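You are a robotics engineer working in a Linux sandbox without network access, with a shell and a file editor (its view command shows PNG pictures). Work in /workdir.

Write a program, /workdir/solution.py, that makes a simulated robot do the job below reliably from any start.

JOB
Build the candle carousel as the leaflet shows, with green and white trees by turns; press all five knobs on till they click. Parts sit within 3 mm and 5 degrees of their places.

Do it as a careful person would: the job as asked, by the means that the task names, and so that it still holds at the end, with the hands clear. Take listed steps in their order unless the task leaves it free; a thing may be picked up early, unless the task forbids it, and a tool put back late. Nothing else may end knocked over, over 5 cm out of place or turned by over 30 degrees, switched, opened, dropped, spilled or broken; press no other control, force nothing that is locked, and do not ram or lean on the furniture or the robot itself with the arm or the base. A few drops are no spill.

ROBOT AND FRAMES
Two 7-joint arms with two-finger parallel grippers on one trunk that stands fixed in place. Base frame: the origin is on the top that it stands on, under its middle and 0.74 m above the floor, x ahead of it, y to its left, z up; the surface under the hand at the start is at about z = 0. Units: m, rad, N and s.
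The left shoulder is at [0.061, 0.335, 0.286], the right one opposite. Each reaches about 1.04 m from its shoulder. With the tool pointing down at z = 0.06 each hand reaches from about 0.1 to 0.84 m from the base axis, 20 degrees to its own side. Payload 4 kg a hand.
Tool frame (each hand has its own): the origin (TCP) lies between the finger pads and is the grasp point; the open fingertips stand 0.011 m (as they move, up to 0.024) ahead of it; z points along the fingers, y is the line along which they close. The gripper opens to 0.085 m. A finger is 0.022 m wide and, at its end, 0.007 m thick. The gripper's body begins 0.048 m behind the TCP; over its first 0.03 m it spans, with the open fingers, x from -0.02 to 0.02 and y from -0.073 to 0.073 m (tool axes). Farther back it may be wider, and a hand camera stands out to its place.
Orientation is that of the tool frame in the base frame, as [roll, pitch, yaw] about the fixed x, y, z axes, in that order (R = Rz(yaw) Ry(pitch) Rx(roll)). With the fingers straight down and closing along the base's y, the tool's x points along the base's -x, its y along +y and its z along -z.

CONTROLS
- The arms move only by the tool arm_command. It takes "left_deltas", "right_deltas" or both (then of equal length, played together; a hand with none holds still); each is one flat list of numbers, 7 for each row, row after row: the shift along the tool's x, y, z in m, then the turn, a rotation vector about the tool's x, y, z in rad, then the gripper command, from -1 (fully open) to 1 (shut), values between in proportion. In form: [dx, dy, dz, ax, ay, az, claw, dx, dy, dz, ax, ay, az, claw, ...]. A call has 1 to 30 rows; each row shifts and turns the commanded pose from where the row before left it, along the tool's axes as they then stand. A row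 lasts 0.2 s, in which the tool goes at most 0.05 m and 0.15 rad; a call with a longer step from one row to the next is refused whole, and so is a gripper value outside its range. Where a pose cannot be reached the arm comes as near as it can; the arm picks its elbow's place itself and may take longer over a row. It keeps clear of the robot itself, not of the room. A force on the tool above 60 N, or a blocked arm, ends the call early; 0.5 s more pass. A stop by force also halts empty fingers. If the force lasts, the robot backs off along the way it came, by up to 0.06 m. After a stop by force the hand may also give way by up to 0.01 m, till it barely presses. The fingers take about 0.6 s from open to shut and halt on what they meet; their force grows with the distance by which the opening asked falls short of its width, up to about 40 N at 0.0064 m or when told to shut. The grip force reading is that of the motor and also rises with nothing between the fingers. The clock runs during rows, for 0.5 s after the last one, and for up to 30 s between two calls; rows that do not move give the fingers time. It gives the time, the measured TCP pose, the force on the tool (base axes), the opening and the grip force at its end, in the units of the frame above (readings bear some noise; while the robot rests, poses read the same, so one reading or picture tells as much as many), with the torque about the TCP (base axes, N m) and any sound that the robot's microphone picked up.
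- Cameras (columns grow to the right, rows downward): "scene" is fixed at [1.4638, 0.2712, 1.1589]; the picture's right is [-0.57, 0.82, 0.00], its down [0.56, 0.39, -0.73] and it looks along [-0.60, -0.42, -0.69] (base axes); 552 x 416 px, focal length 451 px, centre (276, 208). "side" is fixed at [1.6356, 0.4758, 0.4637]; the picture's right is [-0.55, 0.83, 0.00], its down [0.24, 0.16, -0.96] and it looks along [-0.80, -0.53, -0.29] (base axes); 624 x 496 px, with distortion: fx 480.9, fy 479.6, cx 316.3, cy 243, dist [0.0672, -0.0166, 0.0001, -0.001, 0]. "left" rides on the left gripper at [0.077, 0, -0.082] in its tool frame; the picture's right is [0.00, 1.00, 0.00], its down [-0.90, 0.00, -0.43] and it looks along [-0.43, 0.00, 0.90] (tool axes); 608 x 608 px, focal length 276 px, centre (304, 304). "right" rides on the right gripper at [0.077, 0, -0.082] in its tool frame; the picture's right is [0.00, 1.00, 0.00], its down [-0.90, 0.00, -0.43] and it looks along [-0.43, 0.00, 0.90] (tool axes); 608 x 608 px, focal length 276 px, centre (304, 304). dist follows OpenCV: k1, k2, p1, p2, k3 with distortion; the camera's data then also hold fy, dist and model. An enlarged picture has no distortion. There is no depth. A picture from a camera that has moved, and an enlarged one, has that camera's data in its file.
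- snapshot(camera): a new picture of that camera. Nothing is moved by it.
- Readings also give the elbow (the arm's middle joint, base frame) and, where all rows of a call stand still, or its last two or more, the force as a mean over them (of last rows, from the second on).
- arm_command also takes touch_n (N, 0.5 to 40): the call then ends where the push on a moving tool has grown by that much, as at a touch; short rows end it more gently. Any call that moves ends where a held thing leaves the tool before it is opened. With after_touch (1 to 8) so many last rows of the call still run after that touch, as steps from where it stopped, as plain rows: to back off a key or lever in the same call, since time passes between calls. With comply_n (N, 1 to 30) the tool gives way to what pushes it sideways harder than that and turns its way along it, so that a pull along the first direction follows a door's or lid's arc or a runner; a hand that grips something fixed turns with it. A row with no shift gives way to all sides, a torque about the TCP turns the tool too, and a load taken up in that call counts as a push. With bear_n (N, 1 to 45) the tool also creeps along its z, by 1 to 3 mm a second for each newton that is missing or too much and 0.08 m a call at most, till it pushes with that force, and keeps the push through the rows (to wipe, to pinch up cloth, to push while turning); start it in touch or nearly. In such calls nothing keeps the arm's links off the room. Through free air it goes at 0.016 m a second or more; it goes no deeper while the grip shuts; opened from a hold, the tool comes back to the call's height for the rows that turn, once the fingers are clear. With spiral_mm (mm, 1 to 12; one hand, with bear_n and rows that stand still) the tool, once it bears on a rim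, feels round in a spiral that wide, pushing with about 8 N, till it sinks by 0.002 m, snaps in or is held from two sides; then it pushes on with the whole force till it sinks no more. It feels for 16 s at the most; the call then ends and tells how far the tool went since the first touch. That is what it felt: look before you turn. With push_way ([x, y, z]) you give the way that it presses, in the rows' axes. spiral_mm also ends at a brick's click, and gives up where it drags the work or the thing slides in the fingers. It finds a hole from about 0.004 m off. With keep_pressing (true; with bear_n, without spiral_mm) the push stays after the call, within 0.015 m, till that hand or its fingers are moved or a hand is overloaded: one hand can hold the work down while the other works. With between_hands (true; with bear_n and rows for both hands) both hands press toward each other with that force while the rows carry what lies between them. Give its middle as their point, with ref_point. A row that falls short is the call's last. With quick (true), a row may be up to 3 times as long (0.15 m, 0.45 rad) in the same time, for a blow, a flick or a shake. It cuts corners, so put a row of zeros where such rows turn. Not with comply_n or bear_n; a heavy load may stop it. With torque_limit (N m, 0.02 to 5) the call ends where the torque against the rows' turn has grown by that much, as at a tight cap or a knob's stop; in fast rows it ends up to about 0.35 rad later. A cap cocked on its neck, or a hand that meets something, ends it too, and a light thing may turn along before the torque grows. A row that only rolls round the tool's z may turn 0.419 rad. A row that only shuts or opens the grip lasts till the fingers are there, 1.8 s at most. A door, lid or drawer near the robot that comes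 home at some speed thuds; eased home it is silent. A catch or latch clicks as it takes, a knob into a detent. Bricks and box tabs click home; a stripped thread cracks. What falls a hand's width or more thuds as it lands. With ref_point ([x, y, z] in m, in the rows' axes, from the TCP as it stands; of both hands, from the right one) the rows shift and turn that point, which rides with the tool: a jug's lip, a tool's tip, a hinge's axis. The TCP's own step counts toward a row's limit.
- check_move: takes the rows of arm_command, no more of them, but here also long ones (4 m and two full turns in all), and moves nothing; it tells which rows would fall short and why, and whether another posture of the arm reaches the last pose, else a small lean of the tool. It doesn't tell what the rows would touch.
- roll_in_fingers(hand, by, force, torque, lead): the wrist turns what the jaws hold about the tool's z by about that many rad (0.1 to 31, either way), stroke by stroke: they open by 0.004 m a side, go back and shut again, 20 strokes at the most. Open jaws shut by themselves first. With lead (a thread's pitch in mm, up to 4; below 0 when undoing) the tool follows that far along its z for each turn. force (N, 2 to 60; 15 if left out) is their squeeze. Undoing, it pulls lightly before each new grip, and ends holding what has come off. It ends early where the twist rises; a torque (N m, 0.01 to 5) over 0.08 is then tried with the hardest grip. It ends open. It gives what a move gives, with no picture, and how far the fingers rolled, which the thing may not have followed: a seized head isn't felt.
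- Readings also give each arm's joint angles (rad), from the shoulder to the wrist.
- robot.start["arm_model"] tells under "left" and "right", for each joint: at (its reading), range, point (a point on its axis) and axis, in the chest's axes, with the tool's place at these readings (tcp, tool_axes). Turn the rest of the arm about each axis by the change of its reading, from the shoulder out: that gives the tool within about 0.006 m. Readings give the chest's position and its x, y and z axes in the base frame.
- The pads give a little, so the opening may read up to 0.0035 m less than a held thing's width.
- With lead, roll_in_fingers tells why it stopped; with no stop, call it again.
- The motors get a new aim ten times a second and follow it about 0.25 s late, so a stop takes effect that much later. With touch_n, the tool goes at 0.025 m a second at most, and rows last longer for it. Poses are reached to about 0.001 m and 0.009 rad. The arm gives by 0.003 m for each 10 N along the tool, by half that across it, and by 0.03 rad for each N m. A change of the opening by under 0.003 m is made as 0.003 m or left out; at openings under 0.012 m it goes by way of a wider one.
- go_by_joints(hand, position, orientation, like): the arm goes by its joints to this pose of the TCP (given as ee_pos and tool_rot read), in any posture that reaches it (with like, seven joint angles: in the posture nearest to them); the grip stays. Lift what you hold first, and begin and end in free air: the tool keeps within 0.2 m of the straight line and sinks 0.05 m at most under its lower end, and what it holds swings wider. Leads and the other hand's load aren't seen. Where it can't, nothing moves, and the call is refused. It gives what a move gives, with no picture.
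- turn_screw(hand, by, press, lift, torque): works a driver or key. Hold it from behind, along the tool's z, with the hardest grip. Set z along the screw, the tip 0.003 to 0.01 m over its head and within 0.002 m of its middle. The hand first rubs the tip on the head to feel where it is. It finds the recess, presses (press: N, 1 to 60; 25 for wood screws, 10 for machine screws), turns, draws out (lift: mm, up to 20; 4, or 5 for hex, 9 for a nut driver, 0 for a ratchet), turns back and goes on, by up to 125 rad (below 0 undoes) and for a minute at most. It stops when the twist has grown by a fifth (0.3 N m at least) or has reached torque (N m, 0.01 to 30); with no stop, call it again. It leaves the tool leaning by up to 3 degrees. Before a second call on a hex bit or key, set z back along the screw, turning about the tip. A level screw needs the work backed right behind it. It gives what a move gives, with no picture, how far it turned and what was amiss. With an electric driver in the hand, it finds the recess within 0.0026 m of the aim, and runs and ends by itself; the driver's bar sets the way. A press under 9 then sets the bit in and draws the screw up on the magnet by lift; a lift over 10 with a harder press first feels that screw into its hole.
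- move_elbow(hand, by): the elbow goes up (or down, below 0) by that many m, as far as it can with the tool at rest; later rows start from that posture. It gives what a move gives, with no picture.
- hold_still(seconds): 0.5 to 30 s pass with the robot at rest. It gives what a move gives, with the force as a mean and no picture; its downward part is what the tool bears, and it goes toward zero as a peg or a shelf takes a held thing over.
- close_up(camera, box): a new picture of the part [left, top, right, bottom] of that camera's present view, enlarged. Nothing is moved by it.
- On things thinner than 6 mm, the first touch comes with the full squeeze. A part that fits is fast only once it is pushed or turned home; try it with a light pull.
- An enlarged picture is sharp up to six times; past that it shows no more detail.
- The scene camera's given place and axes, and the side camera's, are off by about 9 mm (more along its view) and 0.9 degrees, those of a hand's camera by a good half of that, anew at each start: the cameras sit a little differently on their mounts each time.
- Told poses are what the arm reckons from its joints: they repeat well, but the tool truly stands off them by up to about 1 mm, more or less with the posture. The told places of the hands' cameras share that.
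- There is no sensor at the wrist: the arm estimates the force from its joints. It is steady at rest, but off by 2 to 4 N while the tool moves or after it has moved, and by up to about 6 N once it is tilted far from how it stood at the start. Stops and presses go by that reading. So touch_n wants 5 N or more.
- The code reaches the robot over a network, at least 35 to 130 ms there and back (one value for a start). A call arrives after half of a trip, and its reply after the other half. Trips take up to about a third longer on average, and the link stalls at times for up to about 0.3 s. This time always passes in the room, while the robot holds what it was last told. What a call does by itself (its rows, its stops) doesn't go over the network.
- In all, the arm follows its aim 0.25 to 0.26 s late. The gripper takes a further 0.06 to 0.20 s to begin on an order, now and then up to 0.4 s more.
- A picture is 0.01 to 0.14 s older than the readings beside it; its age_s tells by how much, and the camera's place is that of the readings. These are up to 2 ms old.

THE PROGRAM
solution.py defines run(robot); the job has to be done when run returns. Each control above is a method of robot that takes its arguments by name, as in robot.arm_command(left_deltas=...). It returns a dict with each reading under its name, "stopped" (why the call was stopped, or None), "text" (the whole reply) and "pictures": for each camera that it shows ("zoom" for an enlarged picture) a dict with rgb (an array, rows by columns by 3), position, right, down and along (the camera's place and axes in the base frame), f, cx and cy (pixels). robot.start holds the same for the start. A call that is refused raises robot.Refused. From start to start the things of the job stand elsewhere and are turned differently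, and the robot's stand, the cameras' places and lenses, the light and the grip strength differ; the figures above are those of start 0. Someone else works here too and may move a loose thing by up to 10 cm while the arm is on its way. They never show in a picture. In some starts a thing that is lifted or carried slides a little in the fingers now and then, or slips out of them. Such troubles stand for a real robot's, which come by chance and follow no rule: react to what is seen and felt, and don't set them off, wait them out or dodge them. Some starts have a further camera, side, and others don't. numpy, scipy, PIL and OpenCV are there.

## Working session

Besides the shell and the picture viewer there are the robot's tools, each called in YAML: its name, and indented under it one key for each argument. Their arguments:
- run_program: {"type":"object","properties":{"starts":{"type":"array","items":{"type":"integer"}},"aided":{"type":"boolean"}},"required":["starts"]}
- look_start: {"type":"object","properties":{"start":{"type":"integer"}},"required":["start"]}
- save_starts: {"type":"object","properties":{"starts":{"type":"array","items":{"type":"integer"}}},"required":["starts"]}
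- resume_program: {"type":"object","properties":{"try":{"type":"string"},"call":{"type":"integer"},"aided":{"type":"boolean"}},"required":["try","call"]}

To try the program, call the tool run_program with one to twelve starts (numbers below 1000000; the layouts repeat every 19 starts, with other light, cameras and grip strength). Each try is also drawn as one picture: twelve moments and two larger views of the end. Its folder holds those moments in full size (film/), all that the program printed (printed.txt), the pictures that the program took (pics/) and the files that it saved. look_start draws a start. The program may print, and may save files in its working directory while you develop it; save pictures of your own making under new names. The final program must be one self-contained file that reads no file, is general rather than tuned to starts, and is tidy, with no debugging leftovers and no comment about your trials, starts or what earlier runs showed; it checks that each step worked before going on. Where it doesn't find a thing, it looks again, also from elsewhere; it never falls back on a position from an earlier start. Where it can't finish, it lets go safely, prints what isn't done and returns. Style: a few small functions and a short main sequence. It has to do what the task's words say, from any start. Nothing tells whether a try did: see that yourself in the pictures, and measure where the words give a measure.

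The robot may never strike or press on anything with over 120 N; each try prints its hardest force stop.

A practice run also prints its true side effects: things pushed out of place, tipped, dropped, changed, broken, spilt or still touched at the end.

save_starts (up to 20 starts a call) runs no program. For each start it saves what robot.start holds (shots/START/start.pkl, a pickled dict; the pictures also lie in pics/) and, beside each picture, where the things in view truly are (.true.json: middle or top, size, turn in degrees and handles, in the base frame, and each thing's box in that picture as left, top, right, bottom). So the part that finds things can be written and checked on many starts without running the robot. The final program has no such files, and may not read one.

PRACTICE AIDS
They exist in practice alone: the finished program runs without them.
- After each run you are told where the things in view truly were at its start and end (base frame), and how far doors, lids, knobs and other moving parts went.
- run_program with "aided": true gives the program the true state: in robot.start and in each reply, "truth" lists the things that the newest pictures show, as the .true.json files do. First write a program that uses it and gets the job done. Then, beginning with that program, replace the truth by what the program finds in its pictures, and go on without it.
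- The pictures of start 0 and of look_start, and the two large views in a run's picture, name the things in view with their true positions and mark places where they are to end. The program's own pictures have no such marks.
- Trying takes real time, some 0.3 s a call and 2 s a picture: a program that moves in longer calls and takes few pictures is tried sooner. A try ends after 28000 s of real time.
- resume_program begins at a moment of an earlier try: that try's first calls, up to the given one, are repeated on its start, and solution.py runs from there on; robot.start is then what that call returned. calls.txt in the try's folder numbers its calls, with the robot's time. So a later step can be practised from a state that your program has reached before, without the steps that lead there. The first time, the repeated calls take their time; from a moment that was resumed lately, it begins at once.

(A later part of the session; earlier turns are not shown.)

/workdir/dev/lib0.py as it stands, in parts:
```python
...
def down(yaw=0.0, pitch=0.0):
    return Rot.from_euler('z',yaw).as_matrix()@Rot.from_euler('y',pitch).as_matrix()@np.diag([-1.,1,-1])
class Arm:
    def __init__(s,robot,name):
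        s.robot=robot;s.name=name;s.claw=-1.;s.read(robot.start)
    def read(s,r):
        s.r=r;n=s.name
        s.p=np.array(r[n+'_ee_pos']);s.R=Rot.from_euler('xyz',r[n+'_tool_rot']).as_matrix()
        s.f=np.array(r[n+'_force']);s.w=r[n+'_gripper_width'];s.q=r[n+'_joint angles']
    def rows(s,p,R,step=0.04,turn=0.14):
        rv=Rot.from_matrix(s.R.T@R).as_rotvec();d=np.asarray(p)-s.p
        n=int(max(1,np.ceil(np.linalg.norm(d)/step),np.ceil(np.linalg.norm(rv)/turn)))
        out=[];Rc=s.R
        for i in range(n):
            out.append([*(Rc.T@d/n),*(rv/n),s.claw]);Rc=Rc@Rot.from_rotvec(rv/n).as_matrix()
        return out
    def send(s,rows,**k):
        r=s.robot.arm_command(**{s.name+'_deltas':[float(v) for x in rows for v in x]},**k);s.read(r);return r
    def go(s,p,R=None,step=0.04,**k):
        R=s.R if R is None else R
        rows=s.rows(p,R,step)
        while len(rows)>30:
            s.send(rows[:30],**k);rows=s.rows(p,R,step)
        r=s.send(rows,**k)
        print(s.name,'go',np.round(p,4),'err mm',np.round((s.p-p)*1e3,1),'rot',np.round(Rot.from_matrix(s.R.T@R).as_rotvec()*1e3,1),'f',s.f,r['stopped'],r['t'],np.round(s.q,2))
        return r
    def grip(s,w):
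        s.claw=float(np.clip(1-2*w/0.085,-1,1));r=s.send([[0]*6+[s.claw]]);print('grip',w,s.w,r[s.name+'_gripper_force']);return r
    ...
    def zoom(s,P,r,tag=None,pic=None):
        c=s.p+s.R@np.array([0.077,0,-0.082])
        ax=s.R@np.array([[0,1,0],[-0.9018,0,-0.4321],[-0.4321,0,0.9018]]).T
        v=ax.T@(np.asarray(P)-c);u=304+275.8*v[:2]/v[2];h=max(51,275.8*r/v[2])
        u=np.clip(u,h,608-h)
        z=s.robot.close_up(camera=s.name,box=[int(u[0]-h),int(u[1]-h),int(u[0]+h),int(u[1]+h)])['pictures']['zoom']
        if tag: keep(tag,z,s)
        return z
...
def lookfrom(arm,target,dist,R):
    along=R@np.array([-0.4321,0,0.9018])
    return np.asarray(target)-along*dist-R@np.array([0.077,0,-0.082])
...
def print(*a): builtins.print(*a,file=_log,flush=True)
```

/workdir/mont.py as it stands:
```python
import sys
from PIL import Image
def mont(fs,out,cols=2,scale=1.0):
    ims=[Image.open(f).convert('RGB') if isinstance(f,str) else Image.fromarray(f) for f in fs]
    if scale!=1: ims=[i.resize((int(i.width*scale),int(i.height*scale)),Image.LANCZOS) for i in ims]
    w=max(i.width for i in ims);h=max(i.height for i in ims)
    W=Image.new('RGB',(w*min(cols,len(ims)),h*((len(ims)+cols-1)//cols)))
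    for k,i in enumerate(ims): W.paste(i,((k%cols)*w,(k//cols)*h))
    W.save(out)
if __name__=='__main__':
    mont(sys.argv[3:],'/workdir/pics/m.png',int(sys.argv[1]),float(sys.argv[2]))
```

```bash
cd /workdir/runs/005_start0; head -32 log.txt | cut -c1-190; grep -c . log.txt; tail -n +30 log.txt | awk 'NR%3==2' | cut -c1-190;  python3 ../../mont.py 5 0.6 c??.png
```

```text
left go [0.5  0.4  0.32] err mm [ 0.1  0.4 -1.1] rot [ 1.6 -3.  -2.4] f [0.2 0.3 0.2] None 2.4 [-0.34  0.35 -0.26  1.4   0.09  1.4   2.72]
right go [ 0.58 -0.2   0.3 ] err mm [ 0.2  0.3 -0.4] rot [-1.6 -2.   0.6] f [ 0.8 -1.7  0.8] None 4.1 [-0.26  0.84 -1.26  1.09  0.79  1.68  2.38]
right go [ 0.58 -0.1   0.25] err mm [ 0.9 -0.1  2.1] rot [ 3.6  2.  -4.8] f [ 1.8 -0.3  1.2] None 7.2 [ 0.04  0.81 -0.88  1.06  0.6   1.5   0.78]
right go [ 0.58 -0.03  0.2 ] err mm [-0.5 -0.3 -0.7] rot [-1.6  5.   4. ] f [ 0.7 -0.7 -1.5] None 10.2 [ 0.3   0.83 -0.5   1.02  0.37  1.37 -0.73]
right go [ 0.58 -0.1   0.2 ] err mm [-1.3  0.4 -0.1] rot [-3.6 -1.   4. ] f [ 0.8 -0.6  2.2] None 11.2 [ 0.15  0.76 -0.54  1.19  0.37  1.29 -0.66]
   still [-0.4 -0.4  0. ] [-1.6  0.   4. ] [ 1.  -0.6  1.8]
   still [-0.4 -0.4  0.1] [-1.6  0.   4. ] [ 1.1 -0.6  1.8]
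right go [ 0.58  -0.101  0.2  ] err mm [-0.5  0.7  0. ] rot [-1.6 -0.  -5. ] f [ 1.2 -1.1  1.8] None 14.4 [ 0.15  0.76 -0.53  1.18  0.37  1.29 -0.67]
   still [-0.5  0.6  0. ] [-1.6 -0.  -5. ] [ 1.2 -1.2  1.8]
   still [-0.5  0.6  0. ] [-1.6 -0.  -5. ] [ 1.3 -1.1  1.8]
right go [ 0.58   -0.1012  0.2   ] err mm [ 0.3 -0.4  0.2] rot [-1.6  0.   3. ] f [ 1.1 -0.8  1.3] None 17.4 [ 0.15  0.76 -0.53  1.18  0.37  1.29 -0.66]
   still [ 0.1 -0.3  0.1] [-1.6  0.   3. ] [ 1.1 -0.8  1.4]
   still [ 0.1 -0.2  0.1] [-1.6  0.   3. ] [ 1.1 -0.8  1.4]
right go [ 0.5805 -0.1012  0.2   ] err mm [0.8 0.4 0.3] rot [ 3.6 -5.  -3. ] f [ 1.9 -1.2  2.1] None 20.6 [ 0.16  0.76 -0.53  1.18  0.37  1.29 -0.67]
   still [0.9 0.2 0.1] [ 3.6 -4.  -3. ] [ 1.6 -1.   2. ]
   still [0.9 0.2 0.1] [ 3.6 -4.  -3. ] [ 1.7 -1.   2. ]
right go [ 0.5805 -0.1012  0.19  ] err mm [-0.6 -0.2 -0.8] rot [ 3.6 -4.  -3. ] f [ 1.7 -0.2  2.5] None 23.6 [ 0.16  0.77 -0.52  1.2   0.38  1.26 -0.67]
   still [-0.5 -0.2 -0.4] [ 3.6 -4.  -3. ] [ 1.6 -0.3  2.5]
   still [-0.6 -0.2 -0.5] [ 3.6 -4.  -3. ] [ 1.6 -0.3  2.5]
right go [ 0.5805 -0.03    0.12  ] err mm [0.5 0.3 0.1] rot [-0.6  5.   3. ] f [0.  0.4 0.6] None 27.1 [ 0.3   0.91 -0.48  1.14  0.4   1.18 -0.77]
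   still [-0.4  0.2  0.6] [-1.6  3.   3. ] [-0.3  0.4  0.1]
   still [-0.4  0.2  0.4] [-1.6  3.   3. ] [-0.3  0.4  0.1]
right go [ 0.5805 -0.03    0.12  ] err mm [-0.4  0.2  0.5] rot [-1.6  3.   3. ] f [-0.3  0.4  0. ] None 30.2 [ 0.3   0.91 -0.48  1.14  0.4   1.18 -0.77]
   still [-0.4  0.2  0.5] [-1.6  3.   3. ] [-0.3  0.4  0.1]
   still [-0.4  0.2  0.5] [-1.6  3.   3. ] [-0.3  0.4  0. ]
right go [ 0.5805 -0.03    0.12  ] err mm [-0.1  0.5 -0.6] rot [ 3.6 -1.  -4. ] f [-0.2 -0.2  0.3] None 33.5 [ 0.31  0.91 -0.47  1.15  0.4   1.18 -0.78]
   still [ 0.1  0.4 -0.5] [ 3.6 -2.  -5. ] [-0.3 -0.1  0.1]
   still [ 0.1  0.4 -0.5] [ 3.6 -2.  -5. ] [-0.3  0.   0.1]
right go [ 0.5806 -0.0296  0.2   ] err mm [ 0.1 -1.   0.7] rot [-0. -0.  2.] f [ 0.4 -0.6  1.5] None 37.1 [ 0.3   0.84 -0.51  1.02  0.39  1.37 -0.75]
right go [ 0.6334 -0.03    0.2   ] err mm [ 0.1 -0.1 -1.5] rot [-4.6  6.  -4. ] f [0.3 0.1 1.5] None 38.2 [ 0.33  0.97 -0.49  0.74  0.39  1.5  -0.65]
right go [ 0.6334 -0.03    0.1184] err mm [0.5 0.6 0.6] rot [ 1.6 -6.   5. ] f [0.9 0.4 1.7] None 39.4 [ 0.31  1.02 -0.46  0.9   0.41  1.3  -0.68]
right go [ 0.6341 -0.0298  0.2   ] err mm [ 0.  -0.1  0.4] rot [0. 0. 0.] f [ 0.9 -0.8  0.6] None 42.1 [ 0.33  0.96 -0.49  0.75  0.4   1.5  -0.65]
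68
right go [ 0.6334 -0.03    0.1184] err mm [0.5 0.6 0.6] rot [ 1.6 -6.   5. ] f [0.9 0.4 1.7] None 39.4 [ 0.31  1.02 -0.46  0.9   0.41  1.3  -0.68]
right go [ 0.655  -0.03    0.1634] err mm [1.6 0.6 2.2] rot [-5.6 -5.  -5. ] f [1.3 0.5 2. ] None 43.8 [ 0.33  1.04 -0.47  0.68  0.4   1.47 -0.62]
right go [ 0.6076 -0.03    0.1174] err mm [-1.   0.1 -0.6] rot [-2.1  6.8  1.9] f [1. 1. 2.] None 48.8 [ 0.36  0.81 -0.38  1.37  0.56  0.86 -0.94]
right go [ 0.5915 -0.03    0.1631] err mm [-0.3  1.3 -0. ] rot [-3.6  3.3 -0. ] f [-0.2  1.5  0.3] None 53.3 [ 0.45  0.65 -0.3   1.56  0.7   0.72 -1.15]
right go [ 0.6307 -0.0367  0.1184] err mm [-0.3  0.3  0.3] rot [ 1.6 -3.   0.4] f [ 1.  -0.7  2.2] None 59.1 [ 0.36  0.98 -0.3   0.93  0.26  1.26 -1.4 ]
right go [ 0.624  -0.0481  0.1364] err mm [0.7 0.3 0.1] rot [ 1.6  3.  -0.2] f [ 1.1 -0.1  1.8] None 64.6 [ 0.4   0.92 -0.16  0.97  0.13  1.26 -2.1 ]
right go [ 0.6307 -0.0233  0.2   ] err mm [-0.1  0.5 -0.9] rot [-4.6  7.   1.6] f [ 1.2 -1.4  0.2] None 72.0 [ 0.31  1.   -0.62  0.72  0.5   1.54  0.09]
right go [ 0.624  -0.0119  0.2   ] err mm [-0.3 -0.2  0.1] rot [-0.6 -2.   3.2] f [ 0.6 -0.6  1.1] None 77.9 [ 0.29  1.01 -0.76  0.74  0.63  1.55  0.8 ]
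right go [ 0.6112 -0.0172  0.2   ] err mm [-0.4  0.3 -0.2] rot [-1.6  2.  -2.2] f [0.4 0.3 1.5] None 83.4 [ 0.24  1.01 -0.89  0.82  0.72  1.54  1.51]
right go [ 0.6059 -0.03    0.2   ] err mm [ 0.4 -0.6 -1.5] rot [ 3.6 -0.   3.6] f [ 1.  -0.9 -0.3] None 89.1 [ 0.17  1.02 -1.01  0.89  0.81  1.54  2.26]
right go [ 0.6468 -0.03    0.2   ] err mm [-17.3  -0.4  -0.7] rot [  0.8 145.1  -0.5] f [ 0.5 -2.  -0.1] None 94.0 [ 0.39  1.25 -0.96  0.15  0.81  1.98  2.59]
right go [ 0.5764 -0.03    0.2   ] err mm [ 0.5 -0.3  0.2] rot [-4.7  0.2 -0.4] f [ 2.  -0.3 -0.2] None 101.0 [ 0.08  0.87 -1.07  1.35  1.01  1.26  1.92]
right go [0.5838 0.0102 0.2   ] err mm [-0.3 -0.1 -0.8] rot [-2.  -3.1  4.5] f [ 1.7 -0.4  0.8] None 106.8 [ 0.44  0.94 -0.79  0.99  0.95  1.52  1.24]
```

View /workdir/pics/m.png

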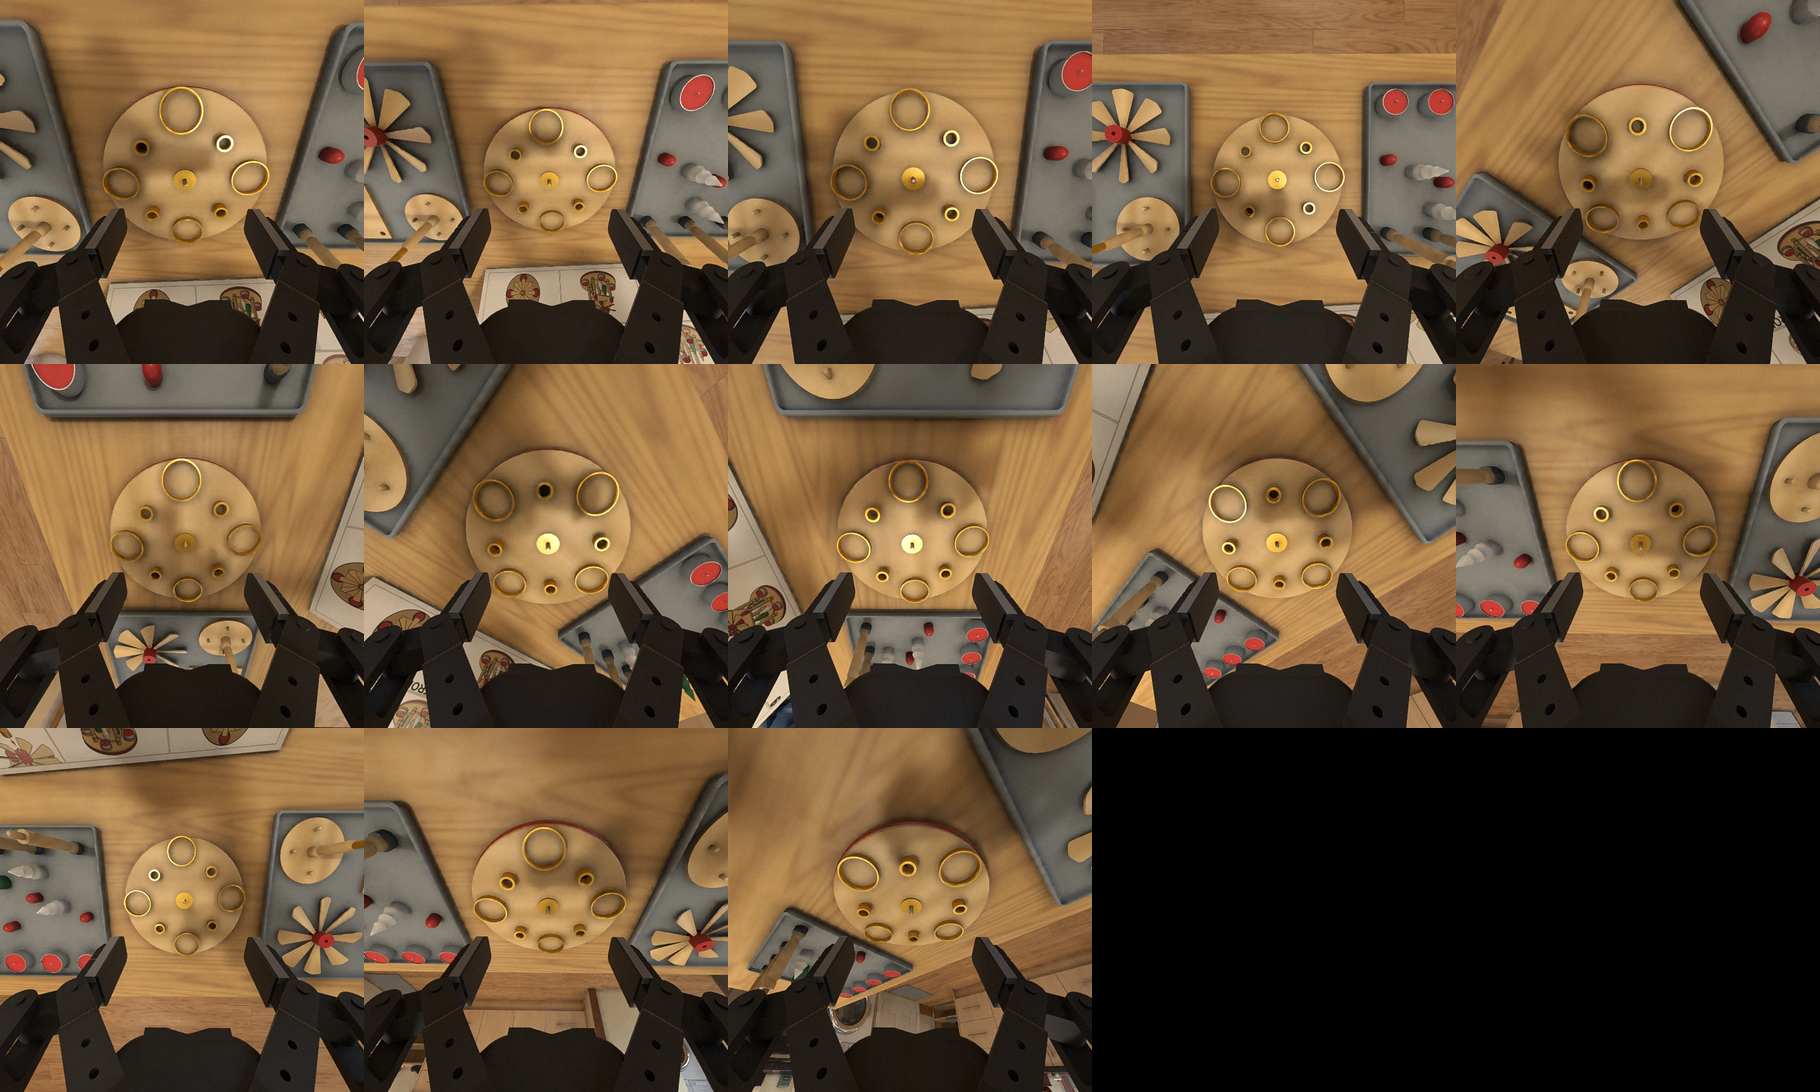

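```bash
cd /workdir; python3 - <<'E'
s=open('dev/lib0.py').read()
s=s.replace("s.claw=-1.;s.read(robot.start)","s.claw=-1.;s.read(robot.start);s.cp=s.p;s.cR=s.R")
s=s.replace("rv=Rot.from_matrix(s.R.T@R).as_rotvec();d=np.asarray(p)-s.p","rv=Rot.from_matrix(s.cR.T@R).as_rotvec();d=np.asarray(p)-s.cp")
s=s.replace("out=[];Rc=s.R","out=[];Rc=s.cR")
s=s.replace("**k);s.read(r);return r","""**k);s.read(r)
        for x in rows:
            s.cp=s.cp+s.cR@np.array(x[:3]);s.cR=s.cR@Rot.from_rotvec(x[3:6]).as_matrix()
        if r['stopped'] or np.linalg.norm(s.cp-s.p)>0.006: print('RESET',r['stopped']);s.cp,s.cR=s.p,s.R
        return r""")
s=s.replace("R=s.R if R is None else R","R=s.cR if R is None else R")
s=s.replace("step=0.04,**k):","step=0.04,wait=0,**k):").replace("r=s.send(rows,**k)\n        print(s.name","r=s.send(rows+[[0]*6+[s.claw]]*min(wait,30-len(rows)),**k)\n        print(s.name")
open('dev/lib0.py','w').write(s)
E
cat > dev/e4.py <<'E'
def run(robot):
    L,R=Arm(robot,'left'),Arm(robot,'right')
    L.go([0.5,0.4,0.32],down(0.5))
    R.go([0.58,-0.2,0.3],down(0))
    R.go([0.58,-0.1,0.25],down(-np.pi/2))
    R.go([0.58,-0.03,0.2],down(-np.pi+0.001))
    M=down(np.pi);rg=np.random.default_rng(0);c=np.array([0.58,-0.03,0.15])
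    for sc,step,wait in [(0.03,0.04,0),(0.03,0.04,3),(0.03,0.04,8),(0.005,0.04,3),(0.005,0.001,3),(0.001,0.04,3),(0.0003,0.04,3)]:
        print('#',sc,step,wait)
        R.go(c,M,wait=3)
        for i in range(10):
            R.go(c+rg.uniform(-sc,sc,3),M,step=step,wait=wait)
    print('# line')
    for ax in range(3):
        for i in range(14): R.go(R.cp+np.eye(3)[ax]*0.0002,M,wait=2)
    print('# descents')
    for i in range(8):
        R.go(c+[0,0,0.02],M);R.go(c,M,step=0.002,wait=2)
E
cat dev/lib0.py dev/e4.py > solution.py
```

```text
(no output)
```

run_program:
  starts: [0]

```text
start 0: the program ran to its end; ended at 223 s after 139 calls; force stops 0; side effects: none; picture: runs/006_start0/film.png
truly, at the start (base frame, m): carousel base middle [0.624, -0.03, 0.017], turned 93.0 degrees; carousel turntable middle [0.545, 0.173, 0.084], turned 0.0 degrees; wooden tree middle [0.607, -0.405, 0.033], turned 0.0 degrees; carousel pillar middle [0.54, -0.405, 0.063], turned 0.0 degrees; carousel candle middle [0.74, -0.405, 0.015], turned 0.0 degrees; wooden tree middle [0.577, -0.275, 0.033], turned -51.0 degrees; carousel pillar middle [0.54, -0.338, 0.063], turned 0.0 degrees; carousel candle middle [0.74, -0.338, 0.015], turned 0.0 degrees; wooden tree middle [0.595, -0.341, 0.033], turned 171.0 degrees; carousel pillar middle [0.54, -0.272, 0.063], turned 0.0 degrees; carousel candle middle [0.74, -0.272, 0.015], turned 0.0 degrees; wooden tree middle [0.636, -0.246, 0.033], turned -103.0 degrees; carousel pillar middle [0.54, -0.205, 0.063], turned 0.0 degrees; carousel candle middle [0.74, -0.205, 0.015], turned 0.0 degrees; carousel roof middle [0.554, 0.327, 0.016], turned 90.0 degrees; carousel fan middle [0.69, 0.21, 0.018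], turned 0.0 degrees
truly, at the end (base frame, m): carousel base middle [0.624, -0.03, 0.017], turned 93.0 degrees; carousel turntable middle [0.545, 0.173, 0.084], turned 0.0 degrees; wooden tree middle [0.607, -0.405, 0.033], turned 0.0 degrees; carousel pillar middle [0.54, -0.405, 0.063], turned 0.0 degrees; carousel candle middle [0.74, -0.405, 0.015], turned 0.0 degrees; wooden tree middle [0.577, -0.275, 0.033], turned -51.0 degrees; carousel pillar middle [0.54, -0.338, 0.063], turned 0.0 degrees; carousel candle middle [0.74, -0.338, 0.015], turned 0.0 degrees; wooden tree middle [0.595, -0.341, 0.033], turned 171.0 degrees; carousel pillar middle [0.54, -0.272, 0.063], turned 0.0 degrees; carousel candle middle [0.74, -0.272, 0.015], turned 0.0 degrees; wooden tree middle [0.636, -0.246, 0.033], turned -103.0 degrees; carousel pillar middle [0.54, -0.205, 0.063], turned 0.0 degrees; carousel candle middle [0.74, -0.205, 0.015], turned 0.0 degrees; carousel roof middle [0.554, 0.327, 0.016], turned 90.0 degrees; carousel fan middle [0.69, 0.21, 0.018], turned 0.0 degrees
```

```bash
cd /workdir/runs/006_start0; python3 - <<'E'
import re,numpy as np
np.set_printoptions(precision=2,suppress=True,linewidth=200)
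blocks=open('log.txt').read().split('#')
for b in blocks[1:]:
    L=b.strip().split('\n');E=np.array([[float(v) for m in re.findall(r'err mm \[(.*?)\] rot \[(.*?)\]',l)[0] for v in m.split()] for l in L[1:] if 'err' in l])
    print(L[0],'mean',E[1:].mean(0),'sd',E[1:].std(0),'max',abs(E[1:]).max(0))
    if 'line' in L[0] or 'desc' in L[0]: print(E[:,:3].T)
E
```

```text
0.03 0.04 0 mean [ 0.76 -0.44 -0.52 -1.1   0.7   0.  ] sd [0.46 0.33 0.6  2.38 1.68 0.  ] max [1.6 0.9 1.2 5.6 3.  0. ]
0.03 0.04 3 mean [ 0.36 -0.21 -0.6   1.    0.    0.  ] sd [0.2  0.34 0.21 0.49 0.   0.  ] max [0.7 0.8 0.8 1.6 0.  0. ]
0.03 0.04 8 mean [ 0.51 -0.22 -0.73  0.6   0.    0.  ] sd [0.24 0.32 0.14 0.   0.   0.  ] max [0.9 0.8 0.9 0.6 0.  0. ]
0.005 0.04 3 mean [ 0.63 -0.23 -0.61  0.8   0.    0.  ] sd [0.24 0.35 0.29 0.4  0.   0.  ] max [1.2 1.  1.2 1.6 0.  0. ]
0.005 0.001 3 mean [ 0.67 -0.19 -0.46  0.7  -0.2   0.  ] sd [0.32 0.28 0.24 0.3  0.6  0.  ] max [1.3 0.9 0.9 1.6 2.  0. ]
0.001 0.04 3 mean [ 0.7   0.36 -0.29  0.7  -0.4   0.  ] sd [0.3  0.23 0.34 0.3  0.8  0.  ] max [1.  0.7 0.9 1.6 2.  0. ]
0.0003 0.04 3 mean [ 0.38  0.41 -0.21  0.6   0.    0.  ] sd [0.23 0.3  0.2  0.   0.   0.  ] max [0.9 0.8 0.5 0.6 0.  0. ]
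line mean [ 0.48  0.36 -0.33  0.65  0.    0.  ] sd [0.31 0.35 0.21 0.22 0.   0.  ] max [1.  0.8 0.8 1.6 0.  0. ]
[[ 0.4  0.2 -0.  -0.2  0.9  0.7  0.5  0.3  0.1 -0.1 -0.3  0.6  0.4  0.7  0.7  0.4  0.5  0.5  0.9  1.   1.   0.3  0.3  0.3  0.3  0.3  0.3  0.6  0.6  0.9  0.8  0.8  0.8  0.8  0.6  0.5  0.5  0.5  0.5
   0.4  0.3  0.3]
 [ 0.5  0.5  0.5  0.4  0.1  0.1  0.1  0.1  0.1  0.1  0.1  0.7  0.7 -0.3 -0.4  0.5  0.3  0.1  0.4  0.1  0.   0.6  0.4  0.2 -0.1 -0.3 -0.4  0.5  0.5  0.6  0.6  0.6  0.6  0.6  0.8  0.8  0.8  0.8  0.8
   0.7  0.7  0.7]
 [-0.3 -0.3 -0.3 -0.3 -0.4 -0.2 -0.3 -0.3 -0.2 -0.3 -0.2 -0.5 -0.4 -0.4 -0.3 -0.5 -0.5 -0.5 -0.4 -0.3 -0.3 -0.5 -0.5 -0.4 -0.4 -0.5 -0.5 -0.4 -0.5  0.3 -0.  -0.2 -0.4 -0.6  0.1 -0.2 -0.4 -0.6 -0.8
   0.2 -0.1 -0.3]]
descents mean [ 0.49  0.29 -0.21  0.79 -0.67  0.  ] sd [0.34 0.24 0.22 0.75 0.94 0.  ] max [0.9 0.6 0.6 1.6 2.  0. ]
[[ 0.8  0.4  0.6  0.9 -0.3  0.9 -0.1  0.7  0.3  0.5  0.7  0.4  0.8  0.8  0.5  0.2]
 [ 0.2  0.3 -0.1  0.2  0.5  0.2  0.6  0.3  0.   0.5  0.   0.4  0.4  0.5 -0.1  0.6]
 [-0.3 -0.4  0.1 -0.1  0.3 -0.6 -0.1 -0.4 -0.2 -0.3 -0.2 -0.3  0.  -0.3 -0.4 -0.2]]
```

```bash
cd /workdir; python3 - <<'E'
import pickle,numpy as np
d=pickle.load(open('runs/004_start2/l0.pkl','rb'))
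def hit(u,v,z):
    r=d['along']+d['right']*(u-304)/d['f']+d['down']*(v-304)/d['f'];return d['position']+r*(z-d['position'][2])/r[2]
print(hit((769-486)/.8,210/.8,0.012),hit((683-486)/.8,235/.8,0.03),hit((780-486)/.8,117/.8,0.026))
E
cat > dev/e5.py <<'E'
def run(robot):
    A={'left':Arm(robot,'left'),'right':Arm(robot,'right')};L,R=A['left'],A['right']
    def show(H,C,P,zg,tag,size,mid):
        sg=1 if C is L else -1
        M=down(-sg*np.pi/2)
        H.go([P[0],P[1],0.3],M);H.grip(0.05);H.go([P[0],P[1],zg+0.03]);H.go([P[0],P[1],zg],step=0.01,wait=3);H.grip(0.0)
        H.go([P[0],P[1],zg+0.02],step=0.005);H.go([P[0],P[1],0.3],wait=3);H.zoom(H.p-[0,0,zg-mid],size*0.8,tag+'_own')
        q=np.array([0.5,0.1,0.40]);H.go(q,down(0) ,wait=3)
        c=q-[0,0,zg-mid]
        for k,(pit,d) in enumerate([(-64.4,0.19),(-100,0.19)]):
            Mc=down(-sg*np.pi/2,np.radians(pit))
            if k==0: H.go(q,down(-sg*np.pi/2),wait=3)
            C.go(lookfrom(C,c,d+(0.05 if size>0.06 else 0),Mc),Mc,wait=4)
            C.zoom(c,size,tag+'_%d'%k)
        Mh=down(-sg*np.pi/2,np.radians(35));H.go(q,Mh,wait=3)
        C.zoom(q+Mh@down(-sg*np.pi/2).T@[0,0,0.006-zg],size*0.5,tag+'_2')
        Mc=down(-sg*np.pi/2,np.radians(-64.4));H.go(q,M);C.go(lookfrom(C,c,0.3,Mc),Mc)
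        H.go([P[0],P[1],0.3],M);H.go([P[0],P[1],zg+0.02]);H.go([P[0],P[1],zg+0.0005],step=0.003,wait=3);H.grip(0.05);H.go([P[0],P[1],0.3])
    L.go([0.5,0.4,0.42],down(-np.pi/2*0))
    print(robot.go_by_joints(hand='left',position=[0.5,0.35,0.45],orientation=list(Rot.from_matrix(down(-np.pi/2,-1.1)).as_euler('xyz')))['text'][:300])
    L.read(robot.hold_still(seconds=0.5));L.cp,L.cR=L.p,L.R
    show(R,L,[0.607,-0.305],0.035,'tree',0.035,0.033)
    show(R,L,[0.6733,-0.305],0.030,'knob',0.02,0.016)
    show(R,L,[0.74,-0.305],0.030,'candle',0.03,0.016)
    show(R,L,[0.54,-0.305],0.09,'pillar',0.065,0.063)
E
cat dev/lib0.py dev/e5.py > solution.py
```

```text
[0.65785892 0.42281335 0.012     ] [0.68569045 0.31158453 0.03      ] [0.55331702 0.42374596 0.026     ]
```

run_program:
  starts: [2]

```text
start 2: the program ran to its end; ended at 176 s after 95 calls; force stops 0; side effects: none; picture: runs/007_start2/film.png
truly, at the start (base frame, m): carousel base middle [0.609, 0.055, 0.017], turned 90.0 degrees; carousel turntable middle [0.545, 0.273, 0.084], turned 0.0 degrees; wooden tree middle [0.607, -0.305, 0.033], turned 0.0 degrees; carousel pillar middle [0.54, -0.305, 0.063], turned 0.0 degrees; carousel candle middle [0.74, -0.305, 0.015], turned 0.0 degrees; wooden tree middle [0.607, -0.172, 0.033], turned 0.0 degrees; carousel pillar middle [0.54, -0.238, 0.063], turned 0.0 degrees; carousel candle middle [0.74, -0.238, 0.015], turned 0.0 degrees; wooden tree middle [0.579, -0.25, 0.033], turned -129.0 degrees; carousel pillar middle [0.54, -0.172, 0.063], turned 0.0 degrees; carousel candle middle [0.74, -0.172, 0.015], turned 0.0 degrees; wooden tree middle [0.607, -0.105, 0.033], turned 0.0 degrees; carousel pillar middle [0.54, -0.105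, 0.063], turned 0.0 degrees; carousel candle middle [0.74, -0.105, 0.015], turned 0.0 degrees; carousel roof middle [0.554, 0.427, 0.016], turned 90.0 degrees; carousel fan middle [0.69, 0.31, 0.018], turned 0.0 degrees
truly, at the end (base frame, m): carousel base middle [0.609, 0.055, 0.017], turned 90.0 degrees; carousel turntable middle [0.545, 0.273, 0.084], turned 0.0 degrees; wooden tree middle [0.608, -0.304, 0.033], turned 0.0 degrees; carousel pillar middle [0.537, -0.358, 0.017], turned -9.0 degrees; carousel candle middle [0.74, -0.303, 0.015], turned -9.0 degrees; wooden tree middle [0.607, -0.172, 0.033], turned 0.0 degrees; carousel pillar middle [0.54, -0.238, 0.063], turned 0.0 degrees; carousel candle middle [0.74, -0.238, 0.015], turned 0.0 degrees; wooden tree middle [0.579, -0.25, 0.033], turned -129.0 degrees; carousel pillar middle [0.54, -0.172, 0.063], turned 0.0 degrees; carousel candle middle [0.74, -0.172, 0.015], turned 0.0 degrees; wooden tree middle [0.607, -0.105, 0.033], turned 0.0 degrees; carousel pillar middle [0.54, -0.105, 0.063], turned 0.0 degrees; carousel candle middle [0.74, -0.105, 0.015], turned 0.0 degrees; carousel roof middle [0.554, 0.427, 0.016], turned 90.0 degrees; carousel fan middle [0.69, 0.31, 0.018], turned 0.0 degrees
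```

```bash
cd /workdir/runs/007_start2; grep -e grip -e RESET log.txt | head -40; head -24 log.txt | cut -c1-190;  python3 ../../mont.py 4 0.75 {tree,knob,candle,pillar}_{own,0,1,2}.png
```

```text
left_gripper_width: 0.0851
left_gripper_force: 0.1
grip 0.05 0.0504 0.0
grip 0.0 0.0239 40.2
RESET None
RESET None
RESET None
grip 0.05 0.05 0.1
grip 0.05 0.05 0.1
grip 0.0 0.018 40.9
RESET None
RESET None
RESET None
grip 0.05 0.05 0.0
RESET None
grip 0.05 0.05 0.1
grip 0.0 0.038 41.0
RESET None
RESET None
RESET None
RESET None
grip 0.05 0.05 0.0
RESET None
grip 0.05 0.05 0.1
grip 0.0 0.0148 40.5
RESET None
RESET None
RESET None
RESET None
grip 0.05 0.0504 0.0
RESET None
left go [0.5  0.4  0.42] err mm [-0.1 -1.5  0.1] rot [-0.4 -0.  -0.4] f [-0.4  0.5 -0.2] None 2.9 [-0.61  0.42 -0.79  1.08  0.3   1.75  3.06]
t: 17.2
left_ee_pos: [0.5, 0.3502, 0.4495]
left_tool_rot: [3.138, 1.096, 1.571]
left_force: [0.1, 0.0, 2.3]
left_wrist_torque: [0.02, -0.16, -0.04]
left_gripper_width: 0.0851
left_gripper_force: 0.1
left_joint angles: [-1.03, 0.702, -0.906, 1.173, -0.541, 1.726, -1.407]
left_elbow: [0.191, 0.564, 0.
right go [ 0.607 -0.305  0.3  ] err mm [0.1 0.1 0.1] rot [-5.6  0.   0.2] f [ 0.3  0.  -0.4] None 21.2 [-0.13  0.62 -0.37  1.04  0.21  1.51  1.39]
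grip 0.05 0.0504 0.0
right go [ 0.607 -0.305  0.065] err mm [ 0.2 -0.3  0. ] rot [-3.6  2.   0.2] f [ 2.4  2.4 -1.9] None 24.1 [-0.13  0.84 -0.31  1.44  0.3   0.91  1.31]
right go [ 0.607 -0.305  0.035] err mm [ 0.3 -0.2 -0.5] rot [-1.6  4.   0.2] f [ 0.2 -0.1  1.8] None 26.0 [-0.12  0.89 -0.3   1.46  0.31  0.84  1.29]
grip 0.0 0.0239 40.2
right go [ 0.607 -0.305  0.055] err mm [-0.2 -0.3  0.4] rot [0.4 4.  0.2] f [ 0.3  1.5 -1.6] None 28.5 [-0.13  0.86 -0.3   1.45  0.3   0.88  1.3 ]
right go [ 0.607 -0.305  0.3  ] err mm [-0.6 -0.6  0.4] rot [-1.6  4.   0.2] f [ 1.6  1.9 -0.5] None 31.1 [-0.14  0.62 -0.37  1.05  0.22  1.5   1.39]
RESET None
right go [0.5 0.1 0.4] err mm [  5.4 -23.2  -7.7] rot [  5.5   2.2 -85.6] f [ 0.  -0.2 -2. ] None 35.5 [ 0.74  0.88 -0.01  0.2   0.01  2.05  2.32]
RESET None
right go [0.5 0.1 0.4] err mm [  2.  -17.2  -6.6] rot [1.3200e+01 1.0000e+00 1.0162e+03] f [ 0.3 -0.5  0.5] None 36.9 [ 0.75  0.88  0.02  0.2  -0.01  2.05  1.84]
left go [0.5    0.1828 0.432 ] err mm [-1.  -0.2  1. ] rot [-6.9  6.  -2.1] f [1.1 0.  2.8] None 39.2 [-0.88  0.59 -0.99  1.49 -0.66  1.34 -1.41]
left go [0.5    0.1871 0.3775] err mm [-0.1 -0.2  1.3] rot [-4.8  3.2  4.3] f [ 0.  -0.5  3.7] None 41.6 [-0.95  1.11 -1.06  1.75 -0.89  1.2  -0.9 ]
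right go [0.5 0.1 0.4] err mm [ 0.2 -0.2 -0.3] rot [ 0.7 -2.1 -4.7] f [ 3.6 -0.1  0.4] None 44.6 [ 0.47  0.48 -0.08  1.11 -0.51  1.25  1.12]
```

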